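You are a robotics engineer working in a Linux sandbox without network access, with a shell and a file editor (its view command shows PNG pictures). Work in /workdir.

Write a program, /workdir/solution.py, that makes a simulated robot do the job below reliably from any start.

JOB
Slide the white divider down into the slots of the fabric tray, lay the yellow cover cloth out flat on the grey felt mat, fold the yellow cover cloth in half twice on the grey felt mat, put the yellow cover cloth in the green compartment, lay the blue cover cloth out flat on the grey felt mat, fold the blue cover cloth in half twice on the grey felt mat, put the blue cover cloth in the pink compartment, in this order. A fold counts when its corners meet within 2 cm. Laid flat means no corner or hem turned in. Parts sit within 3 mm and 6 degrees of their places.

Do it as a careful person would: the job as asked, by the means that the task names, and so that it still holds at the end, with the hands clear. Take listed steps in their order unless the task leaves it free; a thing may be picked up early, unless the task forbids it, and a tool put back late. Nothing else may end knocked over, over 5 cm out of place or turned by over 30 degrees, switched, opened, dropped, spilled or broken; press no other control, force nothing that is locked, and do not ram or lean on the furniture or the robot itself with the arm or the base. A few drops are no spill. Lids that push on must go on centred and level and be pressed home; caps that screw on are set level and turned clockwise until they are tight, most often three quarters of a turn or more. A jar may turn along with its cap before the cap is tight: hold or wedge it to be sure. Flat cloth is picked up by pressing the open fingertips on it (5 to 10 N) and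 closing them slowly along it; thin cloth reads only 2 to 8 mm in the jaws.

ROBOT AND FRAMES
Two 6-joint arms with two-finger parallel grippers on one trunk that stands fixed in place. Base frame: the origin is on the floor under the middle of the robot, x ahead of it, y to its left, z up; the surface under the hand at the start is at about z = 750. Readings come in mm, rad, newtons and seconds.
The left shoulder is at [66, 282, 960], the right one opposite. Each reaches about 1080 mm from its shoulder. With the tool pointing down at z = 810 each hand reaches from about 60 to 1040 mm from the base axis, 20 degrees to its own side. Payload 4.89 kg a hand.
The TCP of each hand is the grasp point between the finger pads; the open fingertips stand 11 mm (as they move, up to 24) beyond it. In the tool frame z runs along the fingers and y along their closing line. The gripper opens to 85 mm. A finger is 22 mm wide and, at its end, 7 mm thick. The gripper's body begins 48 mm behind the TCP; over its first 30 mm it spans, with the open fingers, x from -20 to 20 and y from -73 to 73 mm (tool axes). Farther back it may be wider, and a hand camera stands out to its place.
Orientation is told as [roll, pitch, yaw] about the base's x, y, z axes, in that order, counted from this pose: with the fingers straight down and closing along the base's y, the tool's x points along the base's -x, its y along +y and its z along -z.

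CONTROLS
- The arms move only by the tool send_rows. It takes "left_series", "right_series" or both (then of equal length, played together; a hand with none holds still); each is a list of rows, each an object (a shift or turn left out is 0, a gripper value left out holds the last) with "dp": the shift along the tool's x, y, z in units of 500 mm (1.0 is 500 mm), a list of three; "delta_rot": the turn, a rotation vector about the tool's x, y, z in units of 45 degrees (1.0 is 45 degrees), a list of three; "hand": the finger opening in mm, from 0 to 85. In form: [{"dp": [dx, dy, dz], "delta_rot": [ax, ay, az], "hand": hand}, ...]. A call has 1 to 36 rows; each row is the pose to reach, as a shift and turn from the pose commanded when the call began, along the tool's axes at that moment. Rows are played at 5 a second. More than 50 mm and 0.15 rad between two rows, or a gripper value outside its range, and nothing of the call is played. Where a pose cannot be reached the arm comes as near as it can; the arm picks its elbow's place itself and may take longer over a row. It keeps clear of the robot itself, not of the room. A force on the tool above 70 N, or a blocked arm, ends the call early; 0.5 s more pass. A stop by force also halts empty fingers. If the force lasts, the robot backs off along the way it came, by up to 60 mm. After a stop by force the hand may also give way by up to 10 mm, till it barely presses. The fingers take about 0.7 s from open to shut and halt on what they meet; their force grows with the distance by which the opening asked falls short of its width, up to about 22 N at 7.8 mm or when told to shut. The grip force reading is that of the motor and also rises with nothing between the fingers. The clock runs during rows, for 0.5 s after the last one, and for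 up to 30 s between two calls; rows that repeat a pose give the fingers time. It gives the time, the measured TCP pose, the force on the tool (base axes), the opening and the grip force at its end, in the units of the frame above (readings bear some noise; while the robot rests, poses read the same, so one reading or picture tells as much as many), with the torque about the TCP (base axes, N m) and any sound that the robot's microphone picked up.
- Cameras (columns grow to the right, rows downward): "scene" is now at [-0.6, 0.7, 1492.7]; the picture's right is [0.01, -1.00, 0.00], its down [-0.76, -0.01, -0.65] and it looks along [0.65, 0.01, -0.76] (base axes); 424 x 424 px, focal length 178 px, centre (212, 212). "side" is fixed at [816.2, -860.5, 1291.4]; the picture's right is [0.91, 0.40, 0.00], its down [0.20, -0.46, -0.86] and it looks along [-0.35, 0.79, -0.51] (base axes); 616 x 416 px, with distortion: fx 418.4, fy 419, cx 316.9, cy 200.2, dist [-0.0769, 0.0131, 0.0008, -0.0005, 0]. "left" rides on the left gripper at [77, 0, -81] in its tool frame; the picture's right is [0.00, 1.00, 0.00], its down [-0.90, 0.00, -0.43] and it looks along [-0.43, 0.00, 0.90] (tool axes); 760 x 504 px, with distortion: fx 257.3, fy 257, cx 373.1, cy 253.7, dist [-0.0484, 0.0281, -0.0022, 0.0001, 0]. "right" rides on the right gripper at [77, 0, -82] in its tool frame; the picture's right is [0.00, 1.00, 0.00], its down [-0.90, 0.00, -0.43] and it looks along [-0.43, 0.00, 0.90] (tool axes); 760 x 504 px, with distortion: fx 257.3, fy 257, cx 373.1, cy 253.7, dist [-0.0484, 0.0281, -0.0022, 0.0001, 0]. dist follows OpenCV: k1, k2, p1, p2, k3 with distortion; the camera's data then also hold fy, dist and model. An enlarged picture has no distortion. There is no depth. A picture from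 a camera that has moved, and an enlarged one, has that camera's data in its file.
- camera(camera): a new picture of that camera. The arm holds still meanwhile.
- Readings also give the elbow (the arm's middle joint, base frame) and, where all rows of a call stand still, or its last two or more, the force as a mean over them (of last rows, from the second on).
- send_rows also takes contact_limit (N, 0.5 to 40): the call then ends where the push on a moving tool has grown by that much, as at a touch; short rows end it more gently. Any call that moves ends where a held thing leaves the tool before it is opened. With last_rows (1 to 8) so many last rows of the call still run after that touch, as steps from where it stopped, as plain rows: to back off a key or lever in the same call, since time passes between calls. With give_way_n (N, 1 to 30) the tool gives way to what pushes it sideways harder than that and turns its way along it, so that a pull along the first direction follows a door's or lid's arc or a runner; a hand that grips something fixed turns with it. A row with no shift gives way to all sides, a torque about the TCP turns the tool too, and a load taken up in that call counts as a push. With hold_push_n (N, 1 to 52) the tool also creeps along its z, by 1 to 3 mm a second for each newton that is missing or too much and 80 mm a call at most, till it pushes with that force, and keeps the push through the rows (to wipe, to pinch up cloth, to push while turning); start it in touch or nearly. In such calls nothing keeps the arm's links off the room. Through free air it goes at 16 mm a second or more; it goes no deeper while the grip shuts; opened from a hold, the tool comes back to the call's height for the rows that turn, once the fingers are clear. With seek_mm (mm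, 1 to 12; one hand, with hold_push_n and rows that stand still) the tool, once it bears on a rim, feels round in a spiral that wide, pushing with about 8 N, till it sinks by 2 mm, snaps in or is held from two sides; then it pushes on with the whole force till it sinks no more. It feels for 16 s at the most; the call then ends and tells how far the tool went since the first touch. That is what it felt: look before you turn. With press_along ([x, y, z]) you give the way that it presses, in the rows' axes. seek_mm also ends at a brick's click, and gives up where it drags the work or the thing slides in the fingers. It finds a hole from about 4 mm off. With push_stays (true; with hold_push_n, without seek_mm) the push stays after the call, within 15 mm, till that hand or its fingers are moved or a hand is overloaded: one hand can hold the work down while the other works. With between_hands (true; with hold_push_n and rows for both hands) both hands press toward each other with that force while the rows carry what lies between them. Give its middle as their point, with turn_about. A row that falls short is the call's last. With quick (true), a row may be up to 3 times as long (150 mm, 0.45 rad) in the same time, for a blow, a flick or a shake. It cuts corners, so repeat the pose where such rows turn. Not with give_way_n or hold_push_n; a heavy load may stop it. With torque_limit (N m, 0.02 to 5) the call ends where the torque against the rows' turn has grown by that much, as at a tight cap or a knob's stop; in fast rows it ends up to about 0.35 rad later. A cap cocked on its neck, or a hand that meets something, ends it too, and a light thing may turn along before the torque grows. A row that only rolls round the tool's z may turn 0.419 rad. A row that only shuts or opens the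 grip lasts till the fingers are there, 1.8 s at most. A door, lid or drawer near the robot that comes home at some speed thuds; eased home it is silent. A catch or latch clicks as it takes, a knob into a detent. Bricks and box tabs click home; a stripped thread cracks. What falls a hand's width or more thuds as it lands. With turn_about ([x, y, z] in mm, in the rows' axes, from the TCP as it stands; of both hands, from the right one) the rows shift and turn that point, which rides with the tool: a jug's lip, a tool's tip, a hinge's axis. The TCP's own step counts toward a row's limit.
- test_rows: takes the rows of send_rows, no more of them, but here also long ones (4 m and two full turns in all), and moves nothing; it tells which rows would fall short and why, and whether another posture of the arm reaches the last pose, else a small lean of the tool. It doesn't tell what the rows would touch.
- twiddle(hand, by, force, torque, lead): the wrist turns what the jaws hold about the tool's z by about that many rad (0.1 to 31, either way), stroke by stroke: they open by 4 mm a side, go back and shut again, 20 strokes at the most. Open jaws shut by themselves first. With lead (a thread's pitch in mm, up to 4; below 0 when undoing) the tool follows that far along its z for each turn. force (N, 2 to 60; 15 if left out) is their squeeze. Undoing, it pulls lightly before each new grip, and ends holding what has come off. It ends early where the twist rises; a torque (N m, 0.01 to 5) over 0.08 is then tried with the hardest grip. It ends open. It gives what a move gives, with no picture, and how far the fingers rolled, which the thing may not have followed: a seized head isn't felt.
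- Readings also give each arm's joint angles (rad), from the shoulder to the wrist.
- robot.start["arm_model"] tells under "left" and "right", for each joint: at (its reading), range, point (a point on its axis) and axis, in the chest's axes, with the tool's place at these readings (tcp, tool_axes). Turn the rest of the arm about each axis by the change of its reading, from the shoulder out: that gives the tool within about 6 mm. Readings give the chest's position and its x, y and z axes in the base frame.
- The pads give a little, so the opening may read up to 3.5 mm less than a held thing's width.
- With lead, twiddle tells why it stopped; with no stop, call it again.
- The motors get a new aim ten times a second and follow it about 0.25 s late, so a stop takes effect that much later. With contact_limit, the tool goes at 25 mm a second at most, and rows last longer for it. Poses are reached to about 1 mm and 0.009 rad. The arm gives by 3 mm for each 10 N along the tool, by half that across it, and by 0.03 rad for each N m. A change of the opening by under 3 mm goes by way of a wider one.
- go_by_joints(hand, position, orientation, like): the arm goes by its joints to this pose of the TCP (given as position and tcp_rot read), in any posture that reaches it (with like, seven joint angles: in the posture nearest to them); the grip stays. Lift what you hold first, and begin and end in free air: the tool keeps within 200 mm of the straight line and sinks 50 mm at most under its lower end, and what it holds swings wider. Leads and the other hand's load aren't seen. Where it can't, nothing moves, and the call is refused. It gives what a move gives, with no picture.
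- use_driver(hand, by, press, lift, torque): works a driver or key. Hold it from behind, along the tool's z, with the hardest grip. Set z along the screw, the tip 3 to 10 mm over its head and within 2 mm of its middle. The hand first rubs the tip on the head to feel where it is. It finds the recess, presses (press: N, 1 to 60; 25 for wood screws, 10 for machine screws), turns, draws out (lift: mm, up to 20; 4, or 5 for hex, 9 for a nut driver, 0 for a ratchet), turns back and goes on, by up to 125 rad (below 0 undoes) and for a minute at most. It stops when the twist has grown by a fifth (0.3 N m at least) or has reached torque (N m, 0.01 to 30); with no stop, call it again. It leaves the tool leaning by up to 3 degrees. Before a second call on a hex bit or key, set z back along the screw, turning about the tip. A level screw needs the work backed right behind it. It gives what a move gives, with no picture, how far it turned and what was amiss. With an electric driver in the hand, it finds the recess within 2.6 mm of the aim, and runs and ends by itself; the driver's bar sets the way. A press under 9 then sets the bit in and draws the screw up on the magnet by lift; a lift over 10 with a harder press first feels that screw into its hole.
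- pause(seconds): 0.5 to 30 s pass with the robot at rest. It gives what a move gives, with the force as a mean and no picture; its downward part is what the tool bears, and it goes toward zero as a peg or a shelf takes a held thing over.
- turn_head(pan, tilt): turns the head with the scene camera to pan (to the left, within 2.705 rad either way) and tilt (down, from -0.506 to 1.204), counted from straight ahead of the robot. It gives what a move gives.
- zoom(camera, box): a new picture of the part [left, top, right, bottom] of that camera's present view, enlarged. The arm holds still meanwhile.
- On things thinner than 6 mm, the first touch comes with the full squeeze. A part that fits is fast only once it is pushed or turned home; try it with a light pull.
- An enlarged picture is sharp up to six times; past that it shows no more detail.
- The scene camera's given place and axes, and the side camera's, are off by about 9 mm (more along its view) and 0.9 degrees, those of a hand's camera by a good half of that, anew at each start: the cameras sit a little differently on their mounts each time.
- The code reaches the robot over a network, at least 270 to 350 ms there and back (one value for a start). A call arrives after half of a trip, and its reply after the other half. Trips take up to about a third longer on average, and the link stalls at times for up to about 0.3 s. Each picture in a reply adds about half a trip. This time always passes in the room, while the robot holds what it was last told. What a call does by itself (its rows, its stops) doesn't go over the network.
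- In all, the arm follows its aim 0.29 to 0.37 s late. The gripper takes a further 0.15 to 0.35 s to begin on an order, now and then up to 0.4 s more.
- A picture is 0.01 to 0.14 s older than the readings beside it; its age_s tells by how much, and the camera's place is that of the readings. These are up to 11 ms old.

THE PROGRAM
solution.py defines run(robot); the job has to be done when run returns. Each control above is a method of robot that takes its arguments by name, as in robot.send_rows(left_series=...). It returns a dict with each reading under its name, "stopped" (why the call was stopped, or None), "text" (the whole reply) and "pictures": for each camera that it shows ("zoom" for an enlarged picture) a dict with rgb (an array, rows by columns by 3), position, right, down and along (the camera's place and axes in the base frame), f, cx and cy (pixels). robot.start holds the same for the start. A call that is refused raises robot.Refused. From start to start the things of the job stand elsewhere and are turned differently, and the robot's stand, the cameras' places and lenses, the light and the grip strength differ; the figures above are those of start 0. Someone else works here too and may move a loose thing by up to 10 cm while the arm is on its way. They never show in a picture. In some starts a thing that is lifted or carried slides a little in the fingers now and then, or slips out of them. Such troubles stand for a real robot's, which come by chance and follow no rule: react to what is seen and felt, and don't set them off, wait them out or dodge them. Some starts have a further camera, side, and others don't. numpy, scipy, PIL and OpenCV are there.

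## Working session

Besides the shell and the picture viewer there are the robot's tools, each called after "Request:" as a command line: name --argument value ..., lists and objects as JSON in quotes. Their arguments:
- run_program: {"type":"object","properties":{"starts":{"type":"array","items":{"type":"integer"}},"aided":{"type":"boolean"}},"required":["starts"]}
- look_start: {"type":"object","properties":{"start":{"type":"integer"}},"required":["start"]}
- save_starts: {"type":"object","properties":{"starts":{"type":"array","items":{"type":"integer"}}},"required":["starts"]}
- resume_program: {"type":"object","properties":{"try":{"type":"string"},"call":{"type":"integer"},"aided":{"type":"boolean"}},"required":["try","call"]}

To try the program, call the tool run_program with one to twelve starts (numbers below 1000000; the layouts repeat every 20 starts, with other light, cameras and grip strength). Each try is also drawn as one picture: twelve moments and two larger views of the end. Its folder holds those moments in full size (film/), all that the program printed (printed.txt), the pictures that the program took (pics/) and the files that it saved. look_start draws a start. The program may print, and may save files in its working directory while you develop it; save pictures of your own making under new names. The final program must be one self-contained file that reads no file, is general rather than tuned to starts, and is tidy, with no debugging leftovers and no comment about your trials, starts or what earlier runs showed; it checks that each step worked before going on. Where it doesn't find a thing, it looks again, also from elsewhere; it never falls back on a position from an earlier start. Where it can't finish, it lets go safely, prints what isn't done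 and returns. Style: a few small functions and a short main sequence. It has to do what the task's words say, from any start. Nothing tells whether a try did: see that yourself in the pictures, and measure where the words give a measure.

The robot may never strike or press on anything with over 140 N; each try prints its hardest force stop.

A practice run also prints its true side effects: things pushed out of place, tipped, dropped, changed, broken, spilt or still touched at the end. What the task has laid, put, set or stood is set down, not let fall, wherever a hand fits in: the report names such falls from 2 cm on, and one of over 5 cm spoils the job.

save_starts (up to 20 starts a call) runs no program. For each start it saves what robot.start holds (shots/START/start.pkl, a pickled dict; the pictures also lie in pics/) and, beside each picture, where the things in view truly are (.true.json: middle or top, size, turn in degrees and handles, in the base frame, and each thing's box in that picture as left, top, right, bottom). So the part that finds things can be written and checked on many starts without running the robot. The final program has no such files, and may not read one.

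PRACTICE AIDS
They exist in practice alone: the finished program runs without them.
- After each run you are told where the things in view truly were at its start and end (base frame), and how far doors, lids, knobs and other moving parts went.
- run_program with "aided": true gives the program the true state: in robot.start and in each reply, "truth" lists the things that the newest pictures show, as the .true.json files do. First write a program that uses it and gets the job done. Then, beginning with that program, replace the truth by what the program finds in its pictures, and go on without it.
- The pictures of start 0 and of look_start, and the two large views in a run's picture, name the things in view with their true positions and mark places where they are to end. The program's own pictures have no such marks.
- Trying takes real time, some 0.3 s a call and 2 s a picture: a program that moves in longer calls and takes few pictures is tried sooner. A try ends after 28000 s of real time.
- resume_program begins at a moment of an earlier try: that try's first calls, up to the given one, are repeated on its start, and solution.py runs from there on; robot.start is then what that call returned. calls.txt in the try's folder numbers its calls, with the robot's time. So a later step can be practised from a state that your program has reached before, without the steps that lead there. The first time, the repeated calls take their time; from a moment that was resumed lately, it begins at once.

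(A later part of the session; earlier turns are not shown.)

```bash
cd /workdir; cat src/40_cloth.py
```

```text
# ---------------------------------------------------------------- seeing a cloth

CLOTH_COLOURS = {"yellow": Colour(55, 18, 0.41, 1.01), "blue": Colour(217, 25, 0.26, 1.01)}
CLOTH_SIDE = 277.0
TUCKED = 7.0
Corner = namedtuple("Corner", "tip inward angle bend index")


def cloth_in(view, colour, region, step=1.0):
    """The outline of the largest patch of that colour and of a cloth's size, a point each millimetre."""
    plan = Plan(view, region, step)
    found = [ring for ring in plan.outlines(plan.mask(CLOTH_COLOURS[colour]), closing=9, opening=3)
             if 9000 < area(ring) and Box.around(ring, 0).size[0] < 1.6 * CLOTH_SIDE]
    if not found:
        return None
    ring = gaussian_filter1d(found[0], 1.0, axis=0, mode="wrap")
    ring = np.vstack([ring, ring[:1]])
    run = np.r_[0, np.cumsum(distance(ring[1:], ring[:-1]))]
    return np.transpose([np.interp(np.arange(0, run[-1]), run, ring[:, k]) for k in (0, 1)])


def find_cloth(eyes, colour, near=None, z=None):
    """The cloth's whole outline, seen from straight above."""
    z = z or eyes.mat.z + 2
    for _ in range(4):
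        if near is None:
            near = eyes.search(lambda view: cloth_in(view, colour, TABLE.sized(560, 1080), 3.0),
                               f"{colour} cloth", eyes.mat.point([0, 300])).mean(0)
        view = eyes.look(near)
        outline = cloth_in(view, colour, square(near, 640, z))
        if outline is not None and view.shows(outline, z):
            return outline
        near = None if outline is None else Box.around(outline, z).centre
    raise Failed(f"the {colour} cloth could not be seen whole")


def side_from(outline, index, way):
    """Direction of the outline as it leaves a point, and how far it strays from a line."""
    points = outline[(index + way * np.arange(5, 36)) % len(outline)]
    centred = points - points.mean(0)
    direction = np.linalg.svd(centred)[2][0]
    direction *= np.sign(direction @ (points[-1] - points[0]))
    return direction, np.std(centred @ across(direction))


def corners_of(outline):
    """The outline's outward corners."""
    ahead, behind = np.roll(outline, -14, 0) - outline, np.roll(outline, 14, 0) - outline
    angles = (bearing(behind.T) - bearing(ahead.T)) % 360
    corners = []
    for index in np.flatnonzero((angles < 145) & (angles == minimum_filter1d(angles, 25, mode="wrap"))):
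        (first, bend_a), (second, bend_b) = (side_from(outline, index, way) for way in (1, -1))
        angle = (bearing(second) - bearing(first)) % 360
        if angle < 150:
            inward = heading(bearing(first) + angle / 2)
            corners.append(Corner(outline[index] - inward, inward, angle, max(bend_a, bend_b), index))
    return corners


def trueness(corner):
    """Near 1 for what looks like one of the cloth's own corners lying free."""
    width = 22 if corner.angle > 88 else 60
    return np.exp(-((corner.angle - 88) / width) ** 2 - (corner.bend / 3.0) ** 2)


def meeting_point(first, second):
    """Where the straight lines through two sets of points meet."""
    normals = [np.linalg.svd(points - points.mean(0), full_matrices=False)[2][1] for points in (first, second)]
    return np.linalg.solve(normals, [normal @ points.mean(0) for normal, points in zip(normals, (first, second))])


def quad_of(outline):
    """The four places where a spread cloth's edges would meet if its corners lay flat, anticlockwise."""
    count = len(outline)
    tips = [distance(outline, corner).argmin() for corner in Box.around(outline, 0).corners]
    return np.array([meeting_point(*(outline[(tip + way * np.arange(45, 150)) % count] for way in (1, -1)))
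                     for tip in tips])


def shortfalls(outline, corners):
    """How far the outline stays from each of these corners."""
    return distance(corners[:, None], outline).min(1)


def openness(outline):
    return area(outline) / CLOTH_SIDE ** 2


def lies_flat(outline, mat):
    """Whether the outline is the cloth's full square, with all four corners out, wholly on the mat."""
    if not 0.955 < openness(outline) < 1.06 or mat.outside(outline).max() > -3:
        return False
    quad = quad_of(outline)
    return distance(quad, np.roll(quad, 1, 0)).min() > CLOTH_SIDE - 14 and shortfalls(outline, quad).max() < TUCKED


# ---------------------------------------------------------------- pinching

CORNER_PINCHES = ((16.0, 60.0), (21.0, 62.0), (26.0, 60.0))
TOP_LAYER_PINCH = (42.0, 36.0)
THICK_GRIP = 3.6
RELEASE_HEIGHT = 25.0
HAND_PARTS = np.array([[0, 0, 52], [0, 45, 28], [0, -45, 28], [88, 0, 32], [-45, 0, 25]], float)


def level_of(xy, mat, tray):
    """The height of a cloth that lies at this place."""
    return FLOOR_Z + 12 if tray.outside(xy) < 0 else mat.z + 2 if mat.outside(xy) < 0 else TABLE.z + 1


def footprint(pose):
    """The corners of the patch that the open fingertips cover."""
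    return Box(pose.pos[:2], np.array([22, pose.grip + 14]), pose.angles[2], 0).corners


def clear_of_walls(pose, tray):
    return (tray.outside(footprint(pose)).min() > 12
            or any(floor_of(tray, name).outside(footprint(pose)).max() < -10 for name in FLOOR_PLACES))


def hands_clear(poses):
    """Whether two upright hands in these poses, with their cameras, keep apart."""
    left, right = (pose.pos[:2] + HAND_PARTS[:, :2] @ tool_axes(pose.angles)[:2, :2].T for pose in poses.values())
    return (distance(left[:, None], right) - HAND_PARTS[:, 2:] - HAND_PARTS[:, 2]).min() > 10


def corner_pose(corner, mat, tray, near_yaw, pinch_size):
    """Open fingers to both sides of the corner, set deeper if the mat's edge would lie between them."""
    depth, opening = pinch_size
    angles = aim(wrap(bearing(corner.inward), 180, near_yaw))
    poses = [tips_at(xy, level_of(xy, mat, tray) + 2, angles, width)
             for deeper, width in ((0, opening), (6, 0.75 * opening), (14, 0.7 * opening), (22, 0.7 * opening))
             for xy in [corner.tip + (depth + deeper) * corner.inward]]
    return next((pose for pose in poses if abs(np.sign(mat.outside(footprint(pose))).sum()) == 4), poses[0])


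def gather(arms, poses, final=0.0):
    """Presses the open fingertips on the cloth at these poses and shuts them slowly."""
    arms.move(raised(poses, 80))
    arms.move_exactly(raised(poses, 25), 1.5)
    arms.move(poses, speed=100)
    down = -tool_axes(next(iter(poses.values())).angles)[2]
    for _ in range(3):
        widest = max(arms.opening(hand) for hand in poses)
        shares = [1, 1, 1, *np.arange(widest - 10, 19, -10) / widest, 0, 0]
        rows = {hand: [arms.commanded[hand]._replace(grip=np.clip(share * arms.opening(hand), final, 85))
                       for share in shares] for hand in poses}
        if not arms.play(rows, hold_push_n=7.5, press_along=down.tolist()):
            return


def pinch(arms, poses, lift=45.0):
    """Pinches the cloth up at these poses and lifts it a little."""
    gather(arms, poses)
    arms.move({hand: pose.shifted(lift * UP)._replace(grip=0) for hand, pose in poses.items()}, speed=100, rest=2)
    if not all(map(arms.holds, poses)):
        raise Mishap("a pinch did not take")


def draw_out(arms, mat, hand, turn=0.0):
    """Lets the cloth hang from one hand and trails it across the mat; gives the place where it was let go."""
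    way = unit([1.0, -OUTWARD[hand]])
    now = arms.commanded[hand]
    angles = aim(np.clip(now.angles[2] + turn, -YAW_LIMIT, YAW_LIMIT))
    end = tips_at(mat.centre + 170 * way, mat.z + RELEASE_HEIGHT, angles)
    top = end.shifted(xyz(-385 * way, 365))
    arms.move({hand: Pose(xyz(now.pos + 0.2 * (top.pos - now.pos), max(now.pos[2], mat.z + 220)))},
              {hand: top, other(hand): parked(other(hand))}, rest=4)
    arms.move({hand: end}, speed=120, rest=1)
    arms.let_go([hand])
    return end.pos[:2]


def set_down(arms, mat):
    """Lays down whatever cloth the hands still hold and takes them clear."""
    holding = [hand for hand in HANDS if arms.holds(hand)]
    height = max((arms.pose(hand).pos[2] - tip_reach(0) - mat.z for hand in holding), default=0)
    kept = holding[:1] if height > 70 else []
    if 25 < height <= 70:
        arms.move(raised({hand: arms.commanded[hand] for hand in holding}, 25 - height), speed=100)
    arms.let_go([hand for hand in HANDS if hand not in kept])
    for hand in kept:
        arms.move({other(hand): parked(other(hand))})
        draw_out(arms, mat, hand)
    arms.park()


# ---------------------------------------------------------------- laying a cloth flat

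def draw(arms, mat, tray, corners, pinch_size):
    """Draws the cloth out by the first corner within reach; gives the place of a doubtful grip."""
    for corner in corners:
        for hand in (hand_for(corner.tip), other(hand_for(corner.tip))):
            turn = wrap(-45 * OUTWARD[hand] - bearing(-corner.inward))
            start = {hand: corner_pose(corner, mat, tray, np.clip(-turn / 2, -45, 45), pinch_size)}
            if clear_of_walls(start[hand], tray) and arms.can_reach(raised(start, 100), start):
                arms.move({other(hand): parked(other(hand))})
                pinch(arms, start)
                doubtful = arms.opening(hand) > THICK_GRIP or pinch_size == TOP_LAYER_PINCH
                return [draw_out(arms, mat, hand, turn)][:doubtful]
    raise Failed("no corner of the cloth is within reach")


def abreast(mat, x, gap, height, angles):
    return {hand: tips_at((x, mat.centre[1] + OUTWARD[hand] * gap / 2), mat.z + height, angles[hand]) for hand in HANDS}


def swing(starts, ends, steps=4):
    """Stages on which the hands rise and circle each other at a steady distance."""
    (middle, line), (goal, _) = (((poses["left"].pos + poses["right"].pos) / 2, poses["left"].pos - poses["right"].pos)
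                                 for poses in (starts, ends))
    turn, gap = wrap(90 - bearing(line)), np.linalg.norm(line[:2]) - 8
    return [{hand: Pose(xyz(middle[:2] + t * (goal - middle)[:2]
                            + OUTWARD[hand] * gap / 2 * heading(bearing(line) + t * turn),
                            middle[2] + np.sqrt(t) * (goal - middle)[2]), starts[hand].angles + aim(t * turn), 0)
             for hand in HANDS} for t in np.linspace(0, 1, steps + 1)[1:]]


def plan_spread(arms, mat, tray, pair, middle, pinch_size, over=False):
    """How both hands can take a pair of corners: their poses, the way up, the way to trail; or None."""
    pair = sorted(pair, key=lambda corner: -corner.tip[1])
    for left, right in (pair, pair[::-1]):
        line = left.tip - right.tip
        turn, way = wrap(90 - bearing(line)), np.sign(across(line) @ (middle - left.tip)) * (-1 if over else 1)
        starts = {hand: corner_pose(corner, mat, tray, -turn / 2, pinch_size)
                  for hand, corner in zip(HANDS, (left, right))}
        tops = abreast(mat, mat.centre[0] - 180 * way, 0, 296, {hand: aim() for hand in HANDS})
        rise = swing(starts, tops, 2 if abs(turn) < 25 else 4)
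        if (abs(turn) < 100 and hands_clear(starts) and all(clear_of_walls(pose, tray) for pose in starts.values())
                and arms.can_reach(raised(starts, 80), starts, *rise)):
            return starts, rise, way
    return None


def stretch(arms):
    """Parts the hands until the cloth between them is nearly taut; gives their distance."""
    start = dict(arms.commanded)
    steps = np.arange(2.5, max(340 - distance(start["left"].pos, start["right"].pos), 10) / 2, 2.5)
    arms.play({hand: [start[hand].shifted([0, OUTWARD[hand] * step, 0]) for step in steps] for hand in HANDS},
              contact_limit=1.5)
    return distance(arms.commanded["left"].pos, arms.commanded["right"].pos)


def spread(arms, mat, starts, rise, way):
    """Lifts the cloth by two corners, pulls it taut and trails it onto the mat; gives doubtful places."""
    pinch(arms, starts)
    thick = [hand for hand in HANDS if arms.opening(hand) > THICK_GRIP]
    arms.move(*rise, rest=3)
    gap = stretch(arms)
    ends = abreast(mat, mat.centre[0] + way * (CLOTH_SIDE / 2 - 10), gap - 6, RELEASE_HEIGHT,
                   {hand: pose.angles for hand, pose in rise[-1].items()})
    arms.move(ends, speed=110, rest=1)
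    arms.let_go(HANDS)
    return [ends[hand].pos[:2] for hand in (thick if 235 < gap < 295 else HANDS)]


def pair_merit(outline, a, b):
    """How much two corners look like the ends of one of the cloth's edges."""
    span = distance(a.tip, b.tip)
    along = min((a.index - b.index) % len(outline), (b.index - a.index) % len(outline))
    if not 170 < span < 1.1 * CLOTH_SIDE:
        return -np.inf
    return (min(span / CLOTH_SIDE, 1) + 0.5 * np.exp(-((along - CLOTH_SIDE) / 30) ** 2)
            + 0.2 * abs(a.tip[1] - b.tip[1]) / span)


def unfold(arms, mat, tray, outline, doubts, chance, pinch_size, afresh):
    """Spreads the cloth by two corners if it can, else draws it out by one; gives the doubtful places."""
    corners, middle = corners_of(outline), outline.mean(0)
    worth = {corner.index: trueness(corner) + 0.1 * chance.random()
             - 0.7 * any(distance(corner.tip, place) < 50 for place in doubts) for corner in corners}
    pairs = sorted(((pair_merit(outline, a, b) + worth[a.index] + worth[b.index], (a, b))
                    for a, b in itertools.combinations(corners, 2)), key=lambda entry: -entry[0])
    if not afresh and mat.outside(middle) < 0 and openness(outline) > 0.3:
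        for merit, pair in pairs:
            plan = merit > 1.7 and plan_spread(arms, mat, tray, pair, middle, pinch_size)
            if plan:
                return spread(arms, mat, *plan)
    anywhere = [Corner(middle - pinch_size[0] * heading(yaw), heading(yaw), 180, 0, 0) for yaw in (0, 90)]
    return draw(arms, mat, tray, sorted(corners, key=lambda corner: -worth[corner.index]) + anywhere, pinch_size)


def squared(quad, mat):
    """The corners of the fully spread cloth, on the mat, that lie nearest to these."""
    spokes = (quad - quad.mean(0)) @ [1, 1j]
    yaw = np.degrees(np.angle(spokes @ (-1j) ** np.arange(4)))
    corners = mat.local(quad.mean(0) + (CLOTH_SIDE + 3) / np.sqrt(2) * heading(yaw + 90 * np.arange(4)).T)
    room = mat.size / 2 - 12
    return mat.point(corners - np.maximum(corners.max(0) - room, 0) - np.minimum(corners.min(0) + room, 0))


def rub(arms, starts, ends):
    """Presses the shut fingertips on the cloth and drags it from the starts to the ends."""
    length = max(distance(starts[hand].pos, ends[hand].pos) for hand in starts)
    arms.play({hand: [pose.shifted(share * (ends[hand].pos - pose.pos)) for share in (0, 0, 0, *eased(length / 6), 1)]
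               for hand, pose in starts.items()}, hold_push_n=3.5)


def smooth(arms, mat, outline, untuck):
    """Strokes the corners outward, two at a time; tips that are tucked under are first dragged inward."""
    quad = quad_of(outline)
    goals, short = squared(quad, mat), np.minimum(shortfalls(outline, quad), 35)
    ways = np.array([unit(quad.mean(0) - corner) for corner in quad])
    drags = np.where((short > TUCKED - 1) & untuck, 14 + 1.2 * np.maximum(short, 8), 0)
    depths = np.where(drags > 0, 23 + np.maximum(short, 8), 42)
    for pair in np.argsort(quad[:, 0]).reshape(2, 2):
        index = dict(zip(HANDS, pair[np.argsort(-quad[pair, 1])]))

        def tips(corners, depth, height, hands=HANDS):
            places = corners + np.reshape(depth, (-1, 1)) * ways
            return {hand: tips_at(places[i], mat.z + height, aim(wrap(bearing(ways[i]), 180)))
                    for hand, i in index.items() if hand in hands}

        arms.move(tips(quad, depths, 60))
        tucked = [hand for hand, i in index.items() if drags[i]]
        if tucked:
            arms.move(tips(quad, depths, 4, tucked), speed=80)
            rub(arms, tips(quad, depths, 4, tucked), tips(quad, depths + drags, 4, tucked))
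        arms.move(tips(quad, depths + drags, 10), tips(quad, 11 + drags, 4), speed=70)
        rub(arms, tips(quad, 11 + drags, 4), tips(goals, 11, 4))
        arms.move(raised(arms.commanded, 55))


def worth_smoothing(outline, mat, before):
    """Whether strokes may flatten the cloth, given how open it was before each of the last ones."""
    share = openness(outline)
    if share < 0.8 or mat.outside(outline).max() > 8 or len(before) > 3:
        return False
    tucked = shortfalls(outline, quad_of(outline)).max() > TUCKED - 1
    return not before or share > 0.88 and (tucked or share > before[-1] + 0.02)


def lay_flat(arms, eyes, tray, colour, near=None, folded=False):
    """Works on the cloth until it is seen to lie flat on the mat; gives its outline."""
    mat, chance = eyes.mat, np.random.default_rng(0)
    doubts, history, smoothed, misses = [], [], [], 0
    for _ in range(60):
        outline = find_cloth(eyes, colour, near)
        share, near = openness(outline), outline.mean(0)
        if lies_flat(outline, mat):
            return outline
        try:
            if worth_smoothing(outline, mat, smoothed):
                smoothed.append(share)
                smooth(arms, mat, outline, untuck=len(smoothed) > 1)
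                continue
            history.append(share)
            afresh = share < 0.9 and len(history) > 3 and max(history[-3:]) < max(history[:-3]) + 0.1
            top_only = folded or afresh and share < 0.6 and chance.random() < 0.5
            history, smoothed = [] if afresh else history, []
            doubts = unfold(arms, mat, tray, outline, doubts, chance,
                            TOP_LAYER_PINCH if top_only else CORNER_PINCHES[misses % 3], afresh or folded)
            near, folded, misses = mat.centre, False, max(misses - 1, 0)
        except Mishap:
            set_down(arms, mat)
            misses += 1
    raise Failed(f"the {colour} cloth could not be laid flat")
```

```bash
cd /workdir; cat src/50_fold.py; cat dev/hooks.py dev/all.py dev/build.sh dev/t.sh dev/last.sh
```

```text
# ---------------------------------------------------------------- folding and stowing

HALF_SIDE = CLOTH_SIDE / 2
MIDDLE_OPENING = 40.0
END_PINCH = (20.0, 64.0)
STACK_PINCH = (25.0, 70.0)
END_LEAN = 16.0
LAYING_HEIGHT = 16.0
BEYOND = 0.0


def edge_point(outline, start, way):
    """Where the outline is met on the way out from a point within it."""
    ahead = outline[(outline - start) @ way > 0]
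    near_line = ahead[np.abs((ahead - start) @ across(way)) < 25]
    return start + way * np.median((near_line - start) @ way)


def is_rectangle(outline, size, mat):
    """Whether the outline is a rectangle of about that size on the mat, with no layer far astray."""
    excess = np.sort(Box.around(outline, mat.z).size) - np.sort(size)
    return (excess.min() > -12 and excess.max() < 16 and mat.outside(outline).max() < 0
            and shortfalls(outline, fit_box(outline, mat.z).corners).max() < 13)


def trail(arms, ends, way, rise):
    """Lifts hanging cloth that high over these poses, brushes its hems backward and lays it down on a slope."""
    runs, rises = np.cumsum([0, 15, 1.1 * (rise - 37), 110]), [0, 1, rise - 35, rise]

    def back(run):
        return {hand: pose.shifted(xyz(-run * way, np.interp(run, runs, rises))) for hand, pose in ends.items()}

    top = raised(back(runs[-1]), 12)
    arms.move({hand: Pose(xyz(arms.commanded[hand].pos, pose.pos[2])) for hand, pose in top.items()}, speed=100)
    arms.move(top, back(runs[-1]), speed=120, rest=3)
    arms.follow([back(runs[-1] * (1 - share)) for share in eased(runs[-1] / 14)])


def fold_once(arms, eyes, colour, outline):
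    """Lifts the cloth by its middle line and lays it down halved, with its open edge to the left."""
    mat, quad = eyes.mat, quad_of(outline)
    near, *_, far = sorted((quad + np.roll(quad, 1, 0)) / 2, key=lambda middle: middle[0])
    line, way = unit(far - near), heading(-90)
    starts = {hand: tips_at(edge_point(outline, (near + far) / 2, side * line) - 13 * side * line,
                            mat.z + 4, aim(bearing(line)), MIDDLE_OPENING) for hand, side in OUTWARD.items()}
    pinch(arms, starts)
    span = distance(starts["left"].pos, starts["right"].pos) - 2
    trail(arms, {hand: tips_at(mat.centre + 95 * way + [side * span / 2, 0], mat.z + 14, aim())
                 for hand, side in OUTWARD.items()}, way, HALF_SIDE - MIDDLE_OPENING / 2 - 7)
    arms.let_go(HANDS, 22)
    outline = find_cloth(eyes, colour, mat.centre)
    if not is_rectangle(outline, (CLOTH_SIDE, HALF_SIDE), mat):
        raise Mishap("the first fold came out askew")
    return outline


def inward_for(hand, yaw):
    """The way into folded cloth from that hand's corner of its near end."""
    return heading(yaw - 45 * OUTWARD[hand])


def near_corner(outline, hand, yaw):
    return outline[np.argmin(outline @ inward_for(hand, yaw))]


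def holding_end(left, span, yaw, z):
    """Both hands, leaning apart, on the near end of folded cloth; left is the place of the left fingertips."""
    return {hand: tips_at(left - (hand == "right") * span * heading(yaw + 90), z,
                          aim(bearing(inward_for(hand, yaw)), -END_LEAN)) for hand in HANDS}


def take_end(arms, mat, outline, pinch_size):
    """Pinches all layers at both corners of the folded cloth's near end; gives the hands' distance."""
    (depth, opening), yaw = pinch_size, fit_box(outline, mat.z).facing(0).yaw
    left, right = (near_corner(outline, hand, yaw) + depth * inward_for(hand, yaw) for hand in HANDS)
    holds = holding_end(left, distance(left, right), bearing(left - right) - 90, mat.z + 9)
    arms.move({"right": holds["right"].shifted([0, -110, 110])})
    pinch(arms, {"left": tips_at(left, mat.z + 5, aim(holds["left"].angles[2]), opening)}, lift=4)
    arms.move({"left": holds["left"]}, speed=40)
    pinch(arms, {"right": tips_at(right + 4 * inward_for("right", yaw), mat.z + 8, holds["right"].angles, opening)}, lift=4)
    if not arms.holds("left"):
        raise Mishap("a pinch did not take")
    return distance(left, right)


def take_end_surely(arms, eyes, colour, outline, pinch_size):
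    for _ in range(3):
        try:
            return take_end(arms, eyes.mat, outline, pinch_size)
        except Mishap:
            set_down(arms, eyes.mat)
            outline = find_cloth(eyes, colour, eyes.mat.centre)
    raise Mishap("the end of the folded cloth could not be taken")


def corner_below(arms, eyes, hand, colour):
    """The near corner of the cloth that lies below a hand, as that hand's camera sees it."""
    plan = Plan(eyes.wide(hand), square(arms.pose(hand).pos[:2], 260, eyes.mat.z + 4))
    for outline in plan.outlines(plan.mask(CLOTH_COLOURS[colour]), closing=5, opening=3)[:1]:
        return near_corner(outline, hand, 0)
    raise Mishap("the lower half of the cloth is not in sight")


def pat(arms, hand, tip, inward, z):
    """Presses the loose corners down on each other."""
    over, above, on = ({hand: tips_at(tip + depth * inward, z + height, aim(bearing(inward)))}
                       for depth, height in ((30, 90), (28, 36), (14, 14)))
    arms.move({**over, other(hand): parked(other(hand))})
    arms.move(above, on, speed=80)
    arms.follow([on] * 7, hold_push_n=8)
    arms.move(over)


def fold_again(arms, eyes, colour, outline):
    """Lifts the halved cloth by one end, lays the other end down and draws the held end back over it."""
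    mat, depth = eyes.mat, END_PINCH[0]
    span = take_end_surely(arms, eyes, colour, outline, END_PINCH)
    grip = mat.centre + [-75, span / 2]

    def over(run, height, yaw=0.0):
        return holding_end(grip + run * heading(yaw), span, yaw, mat.z + height)

    trail(arms, over(200, 90), heading(0), CLOTH_SIDE - 95)
    probe(arms, eyes, "trailed")
    arms.move(over(150, 90), over(100, 84), over(55, 58), speed=80, rest=2)
    left, right = (corner_below(arms, eyes, hand, colour) for hand in HANDS)
    probe(arms, eyes, "measured")
    yaw = np.clip(bearing(left - right) - 90, -12, 12)
    grip = left + (depth - BEYOND) * inward_for("left", yaw)
    arms.move(over(15, 34, yaw), over(0, LAYING_HEIGHT, yaw), speed=50, rest=2)
    probe(arms, eyes, "laid")
    arms.let_go(HANDS, 24)
    outline = find_cloth(eyes, colour, mat.centre)
    pat(arms, "left", near_corner(outline, "left", yaw), inward_for("left", yaw), mat.z)
    outline = find_cloth(eyes, colour, mat.centre)
    if not is_rectangle(outline, (HALF_SIDE, HALF_SIDE), mat):
        raise Mishap("the second fold came out askew")
    return outline


def probe(arms, eyes, tag):
    pass


def stow(arms, eyes, colour, outline, floor):
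    """Carries the folded cloth by its loose end and lays it into the compartment."""
    span = take_end_surely(arms, eyes, colour, outline, STACK_PINCH)
    yaw = floor.facing(0).yaw
    hang = HALF_SIDE - STACK_PINCH[0] / np.sqrt(2)
    grip = floor.centre + (HALF_SIDE / 2 - hang - 3) * heading(yaw) + span / 2 * heading(yaw + 90)

    def over(run, height):
        return holding_end(grip + run * heading(yaw), span, yaw, FLOOR_Z + height)

    clear = raised(arms.commanded, hang + 60)
    arms.move({hand: pose.shifted([90, 0, 0]) for hand, pose in clear.items()}, over(hang - 8, hang + 70), speed=110, rest=3)
    arms.move(over(hang - 8, hang + 6), speed=80, rest=1)
    probe(arms, eyes, "hanging")
    arms.follow([over((hang - 8) * (1 - t), 18 + (hang - 12) * (1 - t) * (1 + 0.4 * t)) for t in eased(12)])
    arms.let_go(HANDS, 24)
    outline = find_cloth(eyes, colour, floor.centre, FLOOR_Z + 10)
    pat(arms, "right", near_corner(outline, "left", yaw), inward_for("left", yaw), FLOOR_Z)
    outline = find_cloth(eyes, colour, floor.centre, FLOOR_Z + 10)
    if floor.outside(outline).max() > 12 or area(outline) < 0.7 * HALF_SIDE ** 2:
        raise Mishap("the cloth does not lie in its compartment")


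def put_away(arms, eyes, tray, colour, compartment):
    """Flattens, folds and stows one cloth, beginning again wherever a step has not worked; gives the tray."""
    for attempt in range(6):
        outline = lay_flat(arms, eyes, tray, colour, eyes.mat.centre if attempt else None, folded=attempt > 0)
        try:
            outline = fold_once(arms, eyes, colour, outline)
            outline = fold_again(arms, eyes, colour, outline)
            tray = find_tray(eyes, tray)
            stow(arms, eyes, colour, outline, floor_of(tray, compartment))
            return tray
        except Mishap:
            set_down(arms, eyes.mat)
    raise Failed(f"the {colour} cloth could not be folded and stowed")

# ======================= development only =======================
import os, time, pickle, json, functools
_T0 = time.time()
_LOG = open("log.txt", "w", buffering=1)
_S = dict(now=0, n=0, reply=None, view=None, pic=0, step="")


def log(*a):
    print(f"{_S['now']:5.0f} #{_S['n']}", *a, file=_LOG)


def start_no():
    return int(os.getcwd().rsplit("start", 1)[1].split("_")[0])


def run_no():
    return int(os.path.basename(os.getcwd()).split("_")[0])


def truth(name):
    for t in (_S["reply"] or {}).get("truth") or []:
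        if t["name"].startswith(name):
            return t


class Logged:
    """Robot wrapper that logs every stop and refusal."""
    def __init__(self, robot):
        self._r = robot; self.start = robot.start; self.Refused = robot.Refused
    def __getattr__(self, name):
        f = getattr(self._r, name)
        def call(**kw):
            _S["n"] += 1
            r = f(**kw)
            _S["now"] = r.get("time", _S["now"])
            if name in ("zoom", "camera"):
                _S["reply"] = r
            if name != "test_rows":
                extra = [l for l in r["text"].split("\n") if not l.startswith(("time", "left_", "right_", "chest", "head", "left joints", "right joints"))]
                if r.get("stopped") or (extra and name not in ("camera", "zoom")):
                    txt = ' | '.join(extra)
                    if "as much as was asked" not in txt and (r.get("stopped") or not txt.startswith("stops so far") or "|" in txt):
                        log(f"!! {txt[:120]} w={r['left_grip_width']},{r['right_grip_width']}")
            return r
        return call


def guarded(fn):
    def run(robot):
        import traceback
        try:
            fn(Logged(robot))
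            log("END")
        except Exception:
            log("EXC", traceback.format_exc())
    return run


def picture(view, region, tag, marks=(), tc=None, size=460):
    plan = Plan(view, region, region.size[0] / size)
    im = np.ascontiguousarray(np.clip(plan.rgb, 0, 255).astype(np.uint8)[:size, :size, ::-1])
    def px(p):
        q = (region.local(p) + region.size / 2) / plan.step
        return int(round(q[1])), int(round(q[0]))
    for c in marks:
        cv2.line(im, px(c.tip), px(c.tip + 16 * c.inward), (255, 255, 0), 1)
        cv2.putText(im, f"{trueness(c):.1f}", px(c.tip - 14 * c.inward + [3, -10]), 0, 0.45, (255, 255, 0), 1)
    for i, p in enumerate([] if tc is None else tc):
        cv2.circle(im, px(p[:2]), 4, (255, 0, 255), 1)
    _S["pic"] += 1
    cv2.putText(im, f"{start_no()}.{_S['pic']} {tag}", (4, 20), 0, 0.7, (0, 0, 255), 2)
    cv2.imwrite(f"v{_S['pic']:02d}.jpg", im, [cv2.IMWRITE_JPEG_QUALITY, 93])


def wrapped(name, after=None, before=None, owner=None):
    fn = getattr(owner, name) if owner else globals()[name]
    @functools.wraps(fn)
    def w(*a, **k):
        if before: before(*a, **k)
        r = fn(*a, **k)
        if after: after(r, *a, **k)
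        return r
    setattr(owner, name, w) if owner else globals().__setitem__(name, w)


def rnd(x, n=0):
    return str(np.round(x, n).astype(int if n == 0 else float).tolist()).replace(" ", "")


def _seen(o, eyes, colour, near=None, z=None):
    t = truth(colour); tc = None if t is None else np.array(t["own_corners"])
    box = fit_box(o, 0); A = area(o) / CLOTH_SIDE ** 2; step = _S["step"]
    msg = f"SEEN v{_S['pic'] + 1} {colour} after {step} A={A:.2f}"
    if A > 0.8:
        q = quad_of(o); msg += f" sh{rnd(distance(q[:, None], o).min(1))} {rnd(distance(q, np.roll(q, 1, 0)))}"
    elif step in ("fold1", "fold2", "stow"):
        msg += f" box{rnd(box.size)} around{rnd(Box.around(o, 0).size)} short{rnd(shortfalls(o, box.corners))} dent{box.outside(o).min():.0f}"
    if t:
        D = distance(tc[:, None], tc)
        msg += f" | open {t['lies_open']} top {t['top_z']:.0f}"
        if step == "fold1": msg += f" GAPS {rnd(np.sort(np.diag(np.roll(D, 1, 1)))[:2])}"
        elif step in ("fold2", "stow"): msg += f" SPREAD {D.max():.0f} flat{distance(tc[:, None, :2], tc[:, :2]).max():.0f} {rnd(tc - [*tc[:, :2].mean(0), 750])}"
        elif A > 0.8:
            q = quad_of(o); order = distance(q[:, None], tc[:, :2]).argmin(1)
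            msg += f" err{rnd(distance(q, tc[order, :2]))} z{rnd(tc[order, 2] - 754)}"
    log(msg)
    small = step in ("fold2", "stow") and A < 0.35
    region = square(o.mean(0), 240, 756) if small else square(eyes.mat.centre if eyes.mat.outside(o.mean(0)) < 0 else o.mean(0), 460, 756)
    picture(_S["view"], region, f"{step} {A:.2f}", [] if step in ("fold1", "fold2", "stow") else corners_of(o), tc)
    with open(f"v{_S['pic']:02d}.pkl", "wb") as f:
        pickle.dump(dict(o=o, tc=tc, step=step, colour=colour), f)


def _step(tag):
    return lambda *a, **k: _S.update(step=tag)


def tried(name, tag=None):
    fn = globals()[name]
    @functools.wraps(fn)
    def w(*a, **k):
        if tag: _S["step"] = tag
        if _S["now"] > LIMIT: raise Failed("dev time limit")
        try:
            r = fn(*a, **k)
        except Mishap as e:
            log("MISHAP", name, str(e)[:70], "w", a[0].opening("left"), a[0].opening("right"))
            if tag in ("fold1", "fold2", "stow"): log("RESULT", tag, False)
            raise
        if tag in ("fold1", "fold2", "stow"): log("RESULT", tag, True)
        return r
    globals()[name] = w


def _pinched(ok, arms, poses, *a, **k):
    log("PINCH", _S["step"], *[f"{h[0]}{rnd(p.pos[:2])}y{p.angles[2]:.0f}o{p.grip:.0f} w{arms.opening(h)} g{arms.readings[h + '_grasp_force']:.0f}" for h, p in poses.items()])


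LIMIT = 1e9
wrapped("zoom", lambda v, *a, **k: _S.update(view=v), owner=Eyes)
wrapped("find_cloth", _seen)
wrapped("pinch", _pinched)
wrapped("stretch", lambda g, arms: log(f"STRETCH {g:.0f} w", arms.opening("left"), arms.opening("right")))
for _n, _t in (("draw", "draw"), ("smooth", "iron"), ("spread", "spread"), ("fold_once", "fold1"), ("fold_again", "fold2"), ("stow", "stow")):
    tried(_n, _t)
tried("take_end")
wrapped("lay_flat", before=_step("start"), after=lambda *a, **k: log("FLAT"))
wrapped("find_tray", lambda t, eyes, *a: log("TRAY", rnd(t.centre, 1), round(t.yaw, 2), "mat", rnd(eyes.mat.centre, 1), round(eyes.mat.z, 1), "true", (truth("fabric") or {}).get("centre")))
wrapped("find_stand", lambda s, *a: log("STAND", rnd(s.centre, 1), round(s.yaw, 1), rnd(s.size, 1), "true", [(truth("white") or {}).get(k) for k in ("centre", "yaw")]))
wrapped("held_offset", lambda o, arms, *a: log("OFFSET", rnd(o, 1), "w", arms.opening("right")))
wrapped("slide_in", lambda r, arms, hand, slot: log("SLID", r, rnd(arms.pose(hand).pos - slot.pos, 1), arms.readings[hand + "_contact_force"]))
wrapped("divider_is_home", lambda r, *a: log("HOME", r))
wrapped("give_up", before=lambda *a: log("GIVEUP", __import__("traceback").format_exc()[-400:].replace("\n", " | ")))


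def _followed(r, arms, rows, **k):
    if k.get("hold_push_n") == 8:
        log("PAT z", [round(arms.pose(h).pos[2] - tip_reach(0) - 754, 1) for h in rows[0]])


wrapped("follow", _followed, owner=Arms)


def keep(view, tag):
    im = np.ascontiguousarray(view.rgb[..., ::-1]); h, w = im.shape[:2]; m = min(h, w)
    im = cv2.resize(im[(h - m) // 2:(h + m) // 2, (w - m) // 2:(w + m) // 2], (460, 460))
    _S["pic"] += 1
    cv2.putText(im, f"{start_no()}.{_S['pic']} {tag}", (4, 20), 0, 0.7, (0, 0, 255), 2)
    cv2.imwrite(f"v{_S['pic']:02d}.jpg", im)


def probe(arms, eyes, tag):
    keep(eyes.zoom("left", [123, 40, 623, 440]), tag)
    t = truth(_S["colour"]); tip = fingertips(arms.pose("left")._replace(grip=0))
    log("PROBE", tag, "tip", rnd(tip), t and rnd(np.array(t["own_corners"]) - [*tip[:2], 754]), "w", arms.opening("left"), arms.opening("right"))


wrapped("find_cloth", before=lambda eyes, colour, *a: _S.update(colour=colour))
wrapped("corner_below", lambda c, arms, eyes, hand, colour: log("BELOW", hand, rnd(c - fingertips(arms.pose("left")._replace(grip=0))[:2])))

LIMIT = 1300
run = guarded(run)
#!/bin/bash
cd /workdir; cat src/[1-8]*.py dev/hooks.py "$@" > solution.py; python3 -m py_compile solution.py
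#!/bin/bash
# t.sh 'FILES' 'dict(...), dict(...)' : one parameter set for each of the next runs
cd /workdir; N=$(ls runs | tail -1 | cut -c1-3); echo "BASE = $((10#$N + 1))
PARAMS = [$2]" > dev/p.py; dev/build.sh dev/restore.py $(for f in $1; do echo dev/$f.py; done) dev/p.py
#!/bin/bash
# last.sh N SIZE COLS : logs and pictures of the last N runs
cd /workdir; D=$(ls -d runs/* | tail -$1); for d in $D; do echo $d; grep -v "END" $d/log.txt | cut -c7-220; done; python3 dev/pick.py $2 $3 $(for d in $D; do ls $d/v*.jpg; done); date
```

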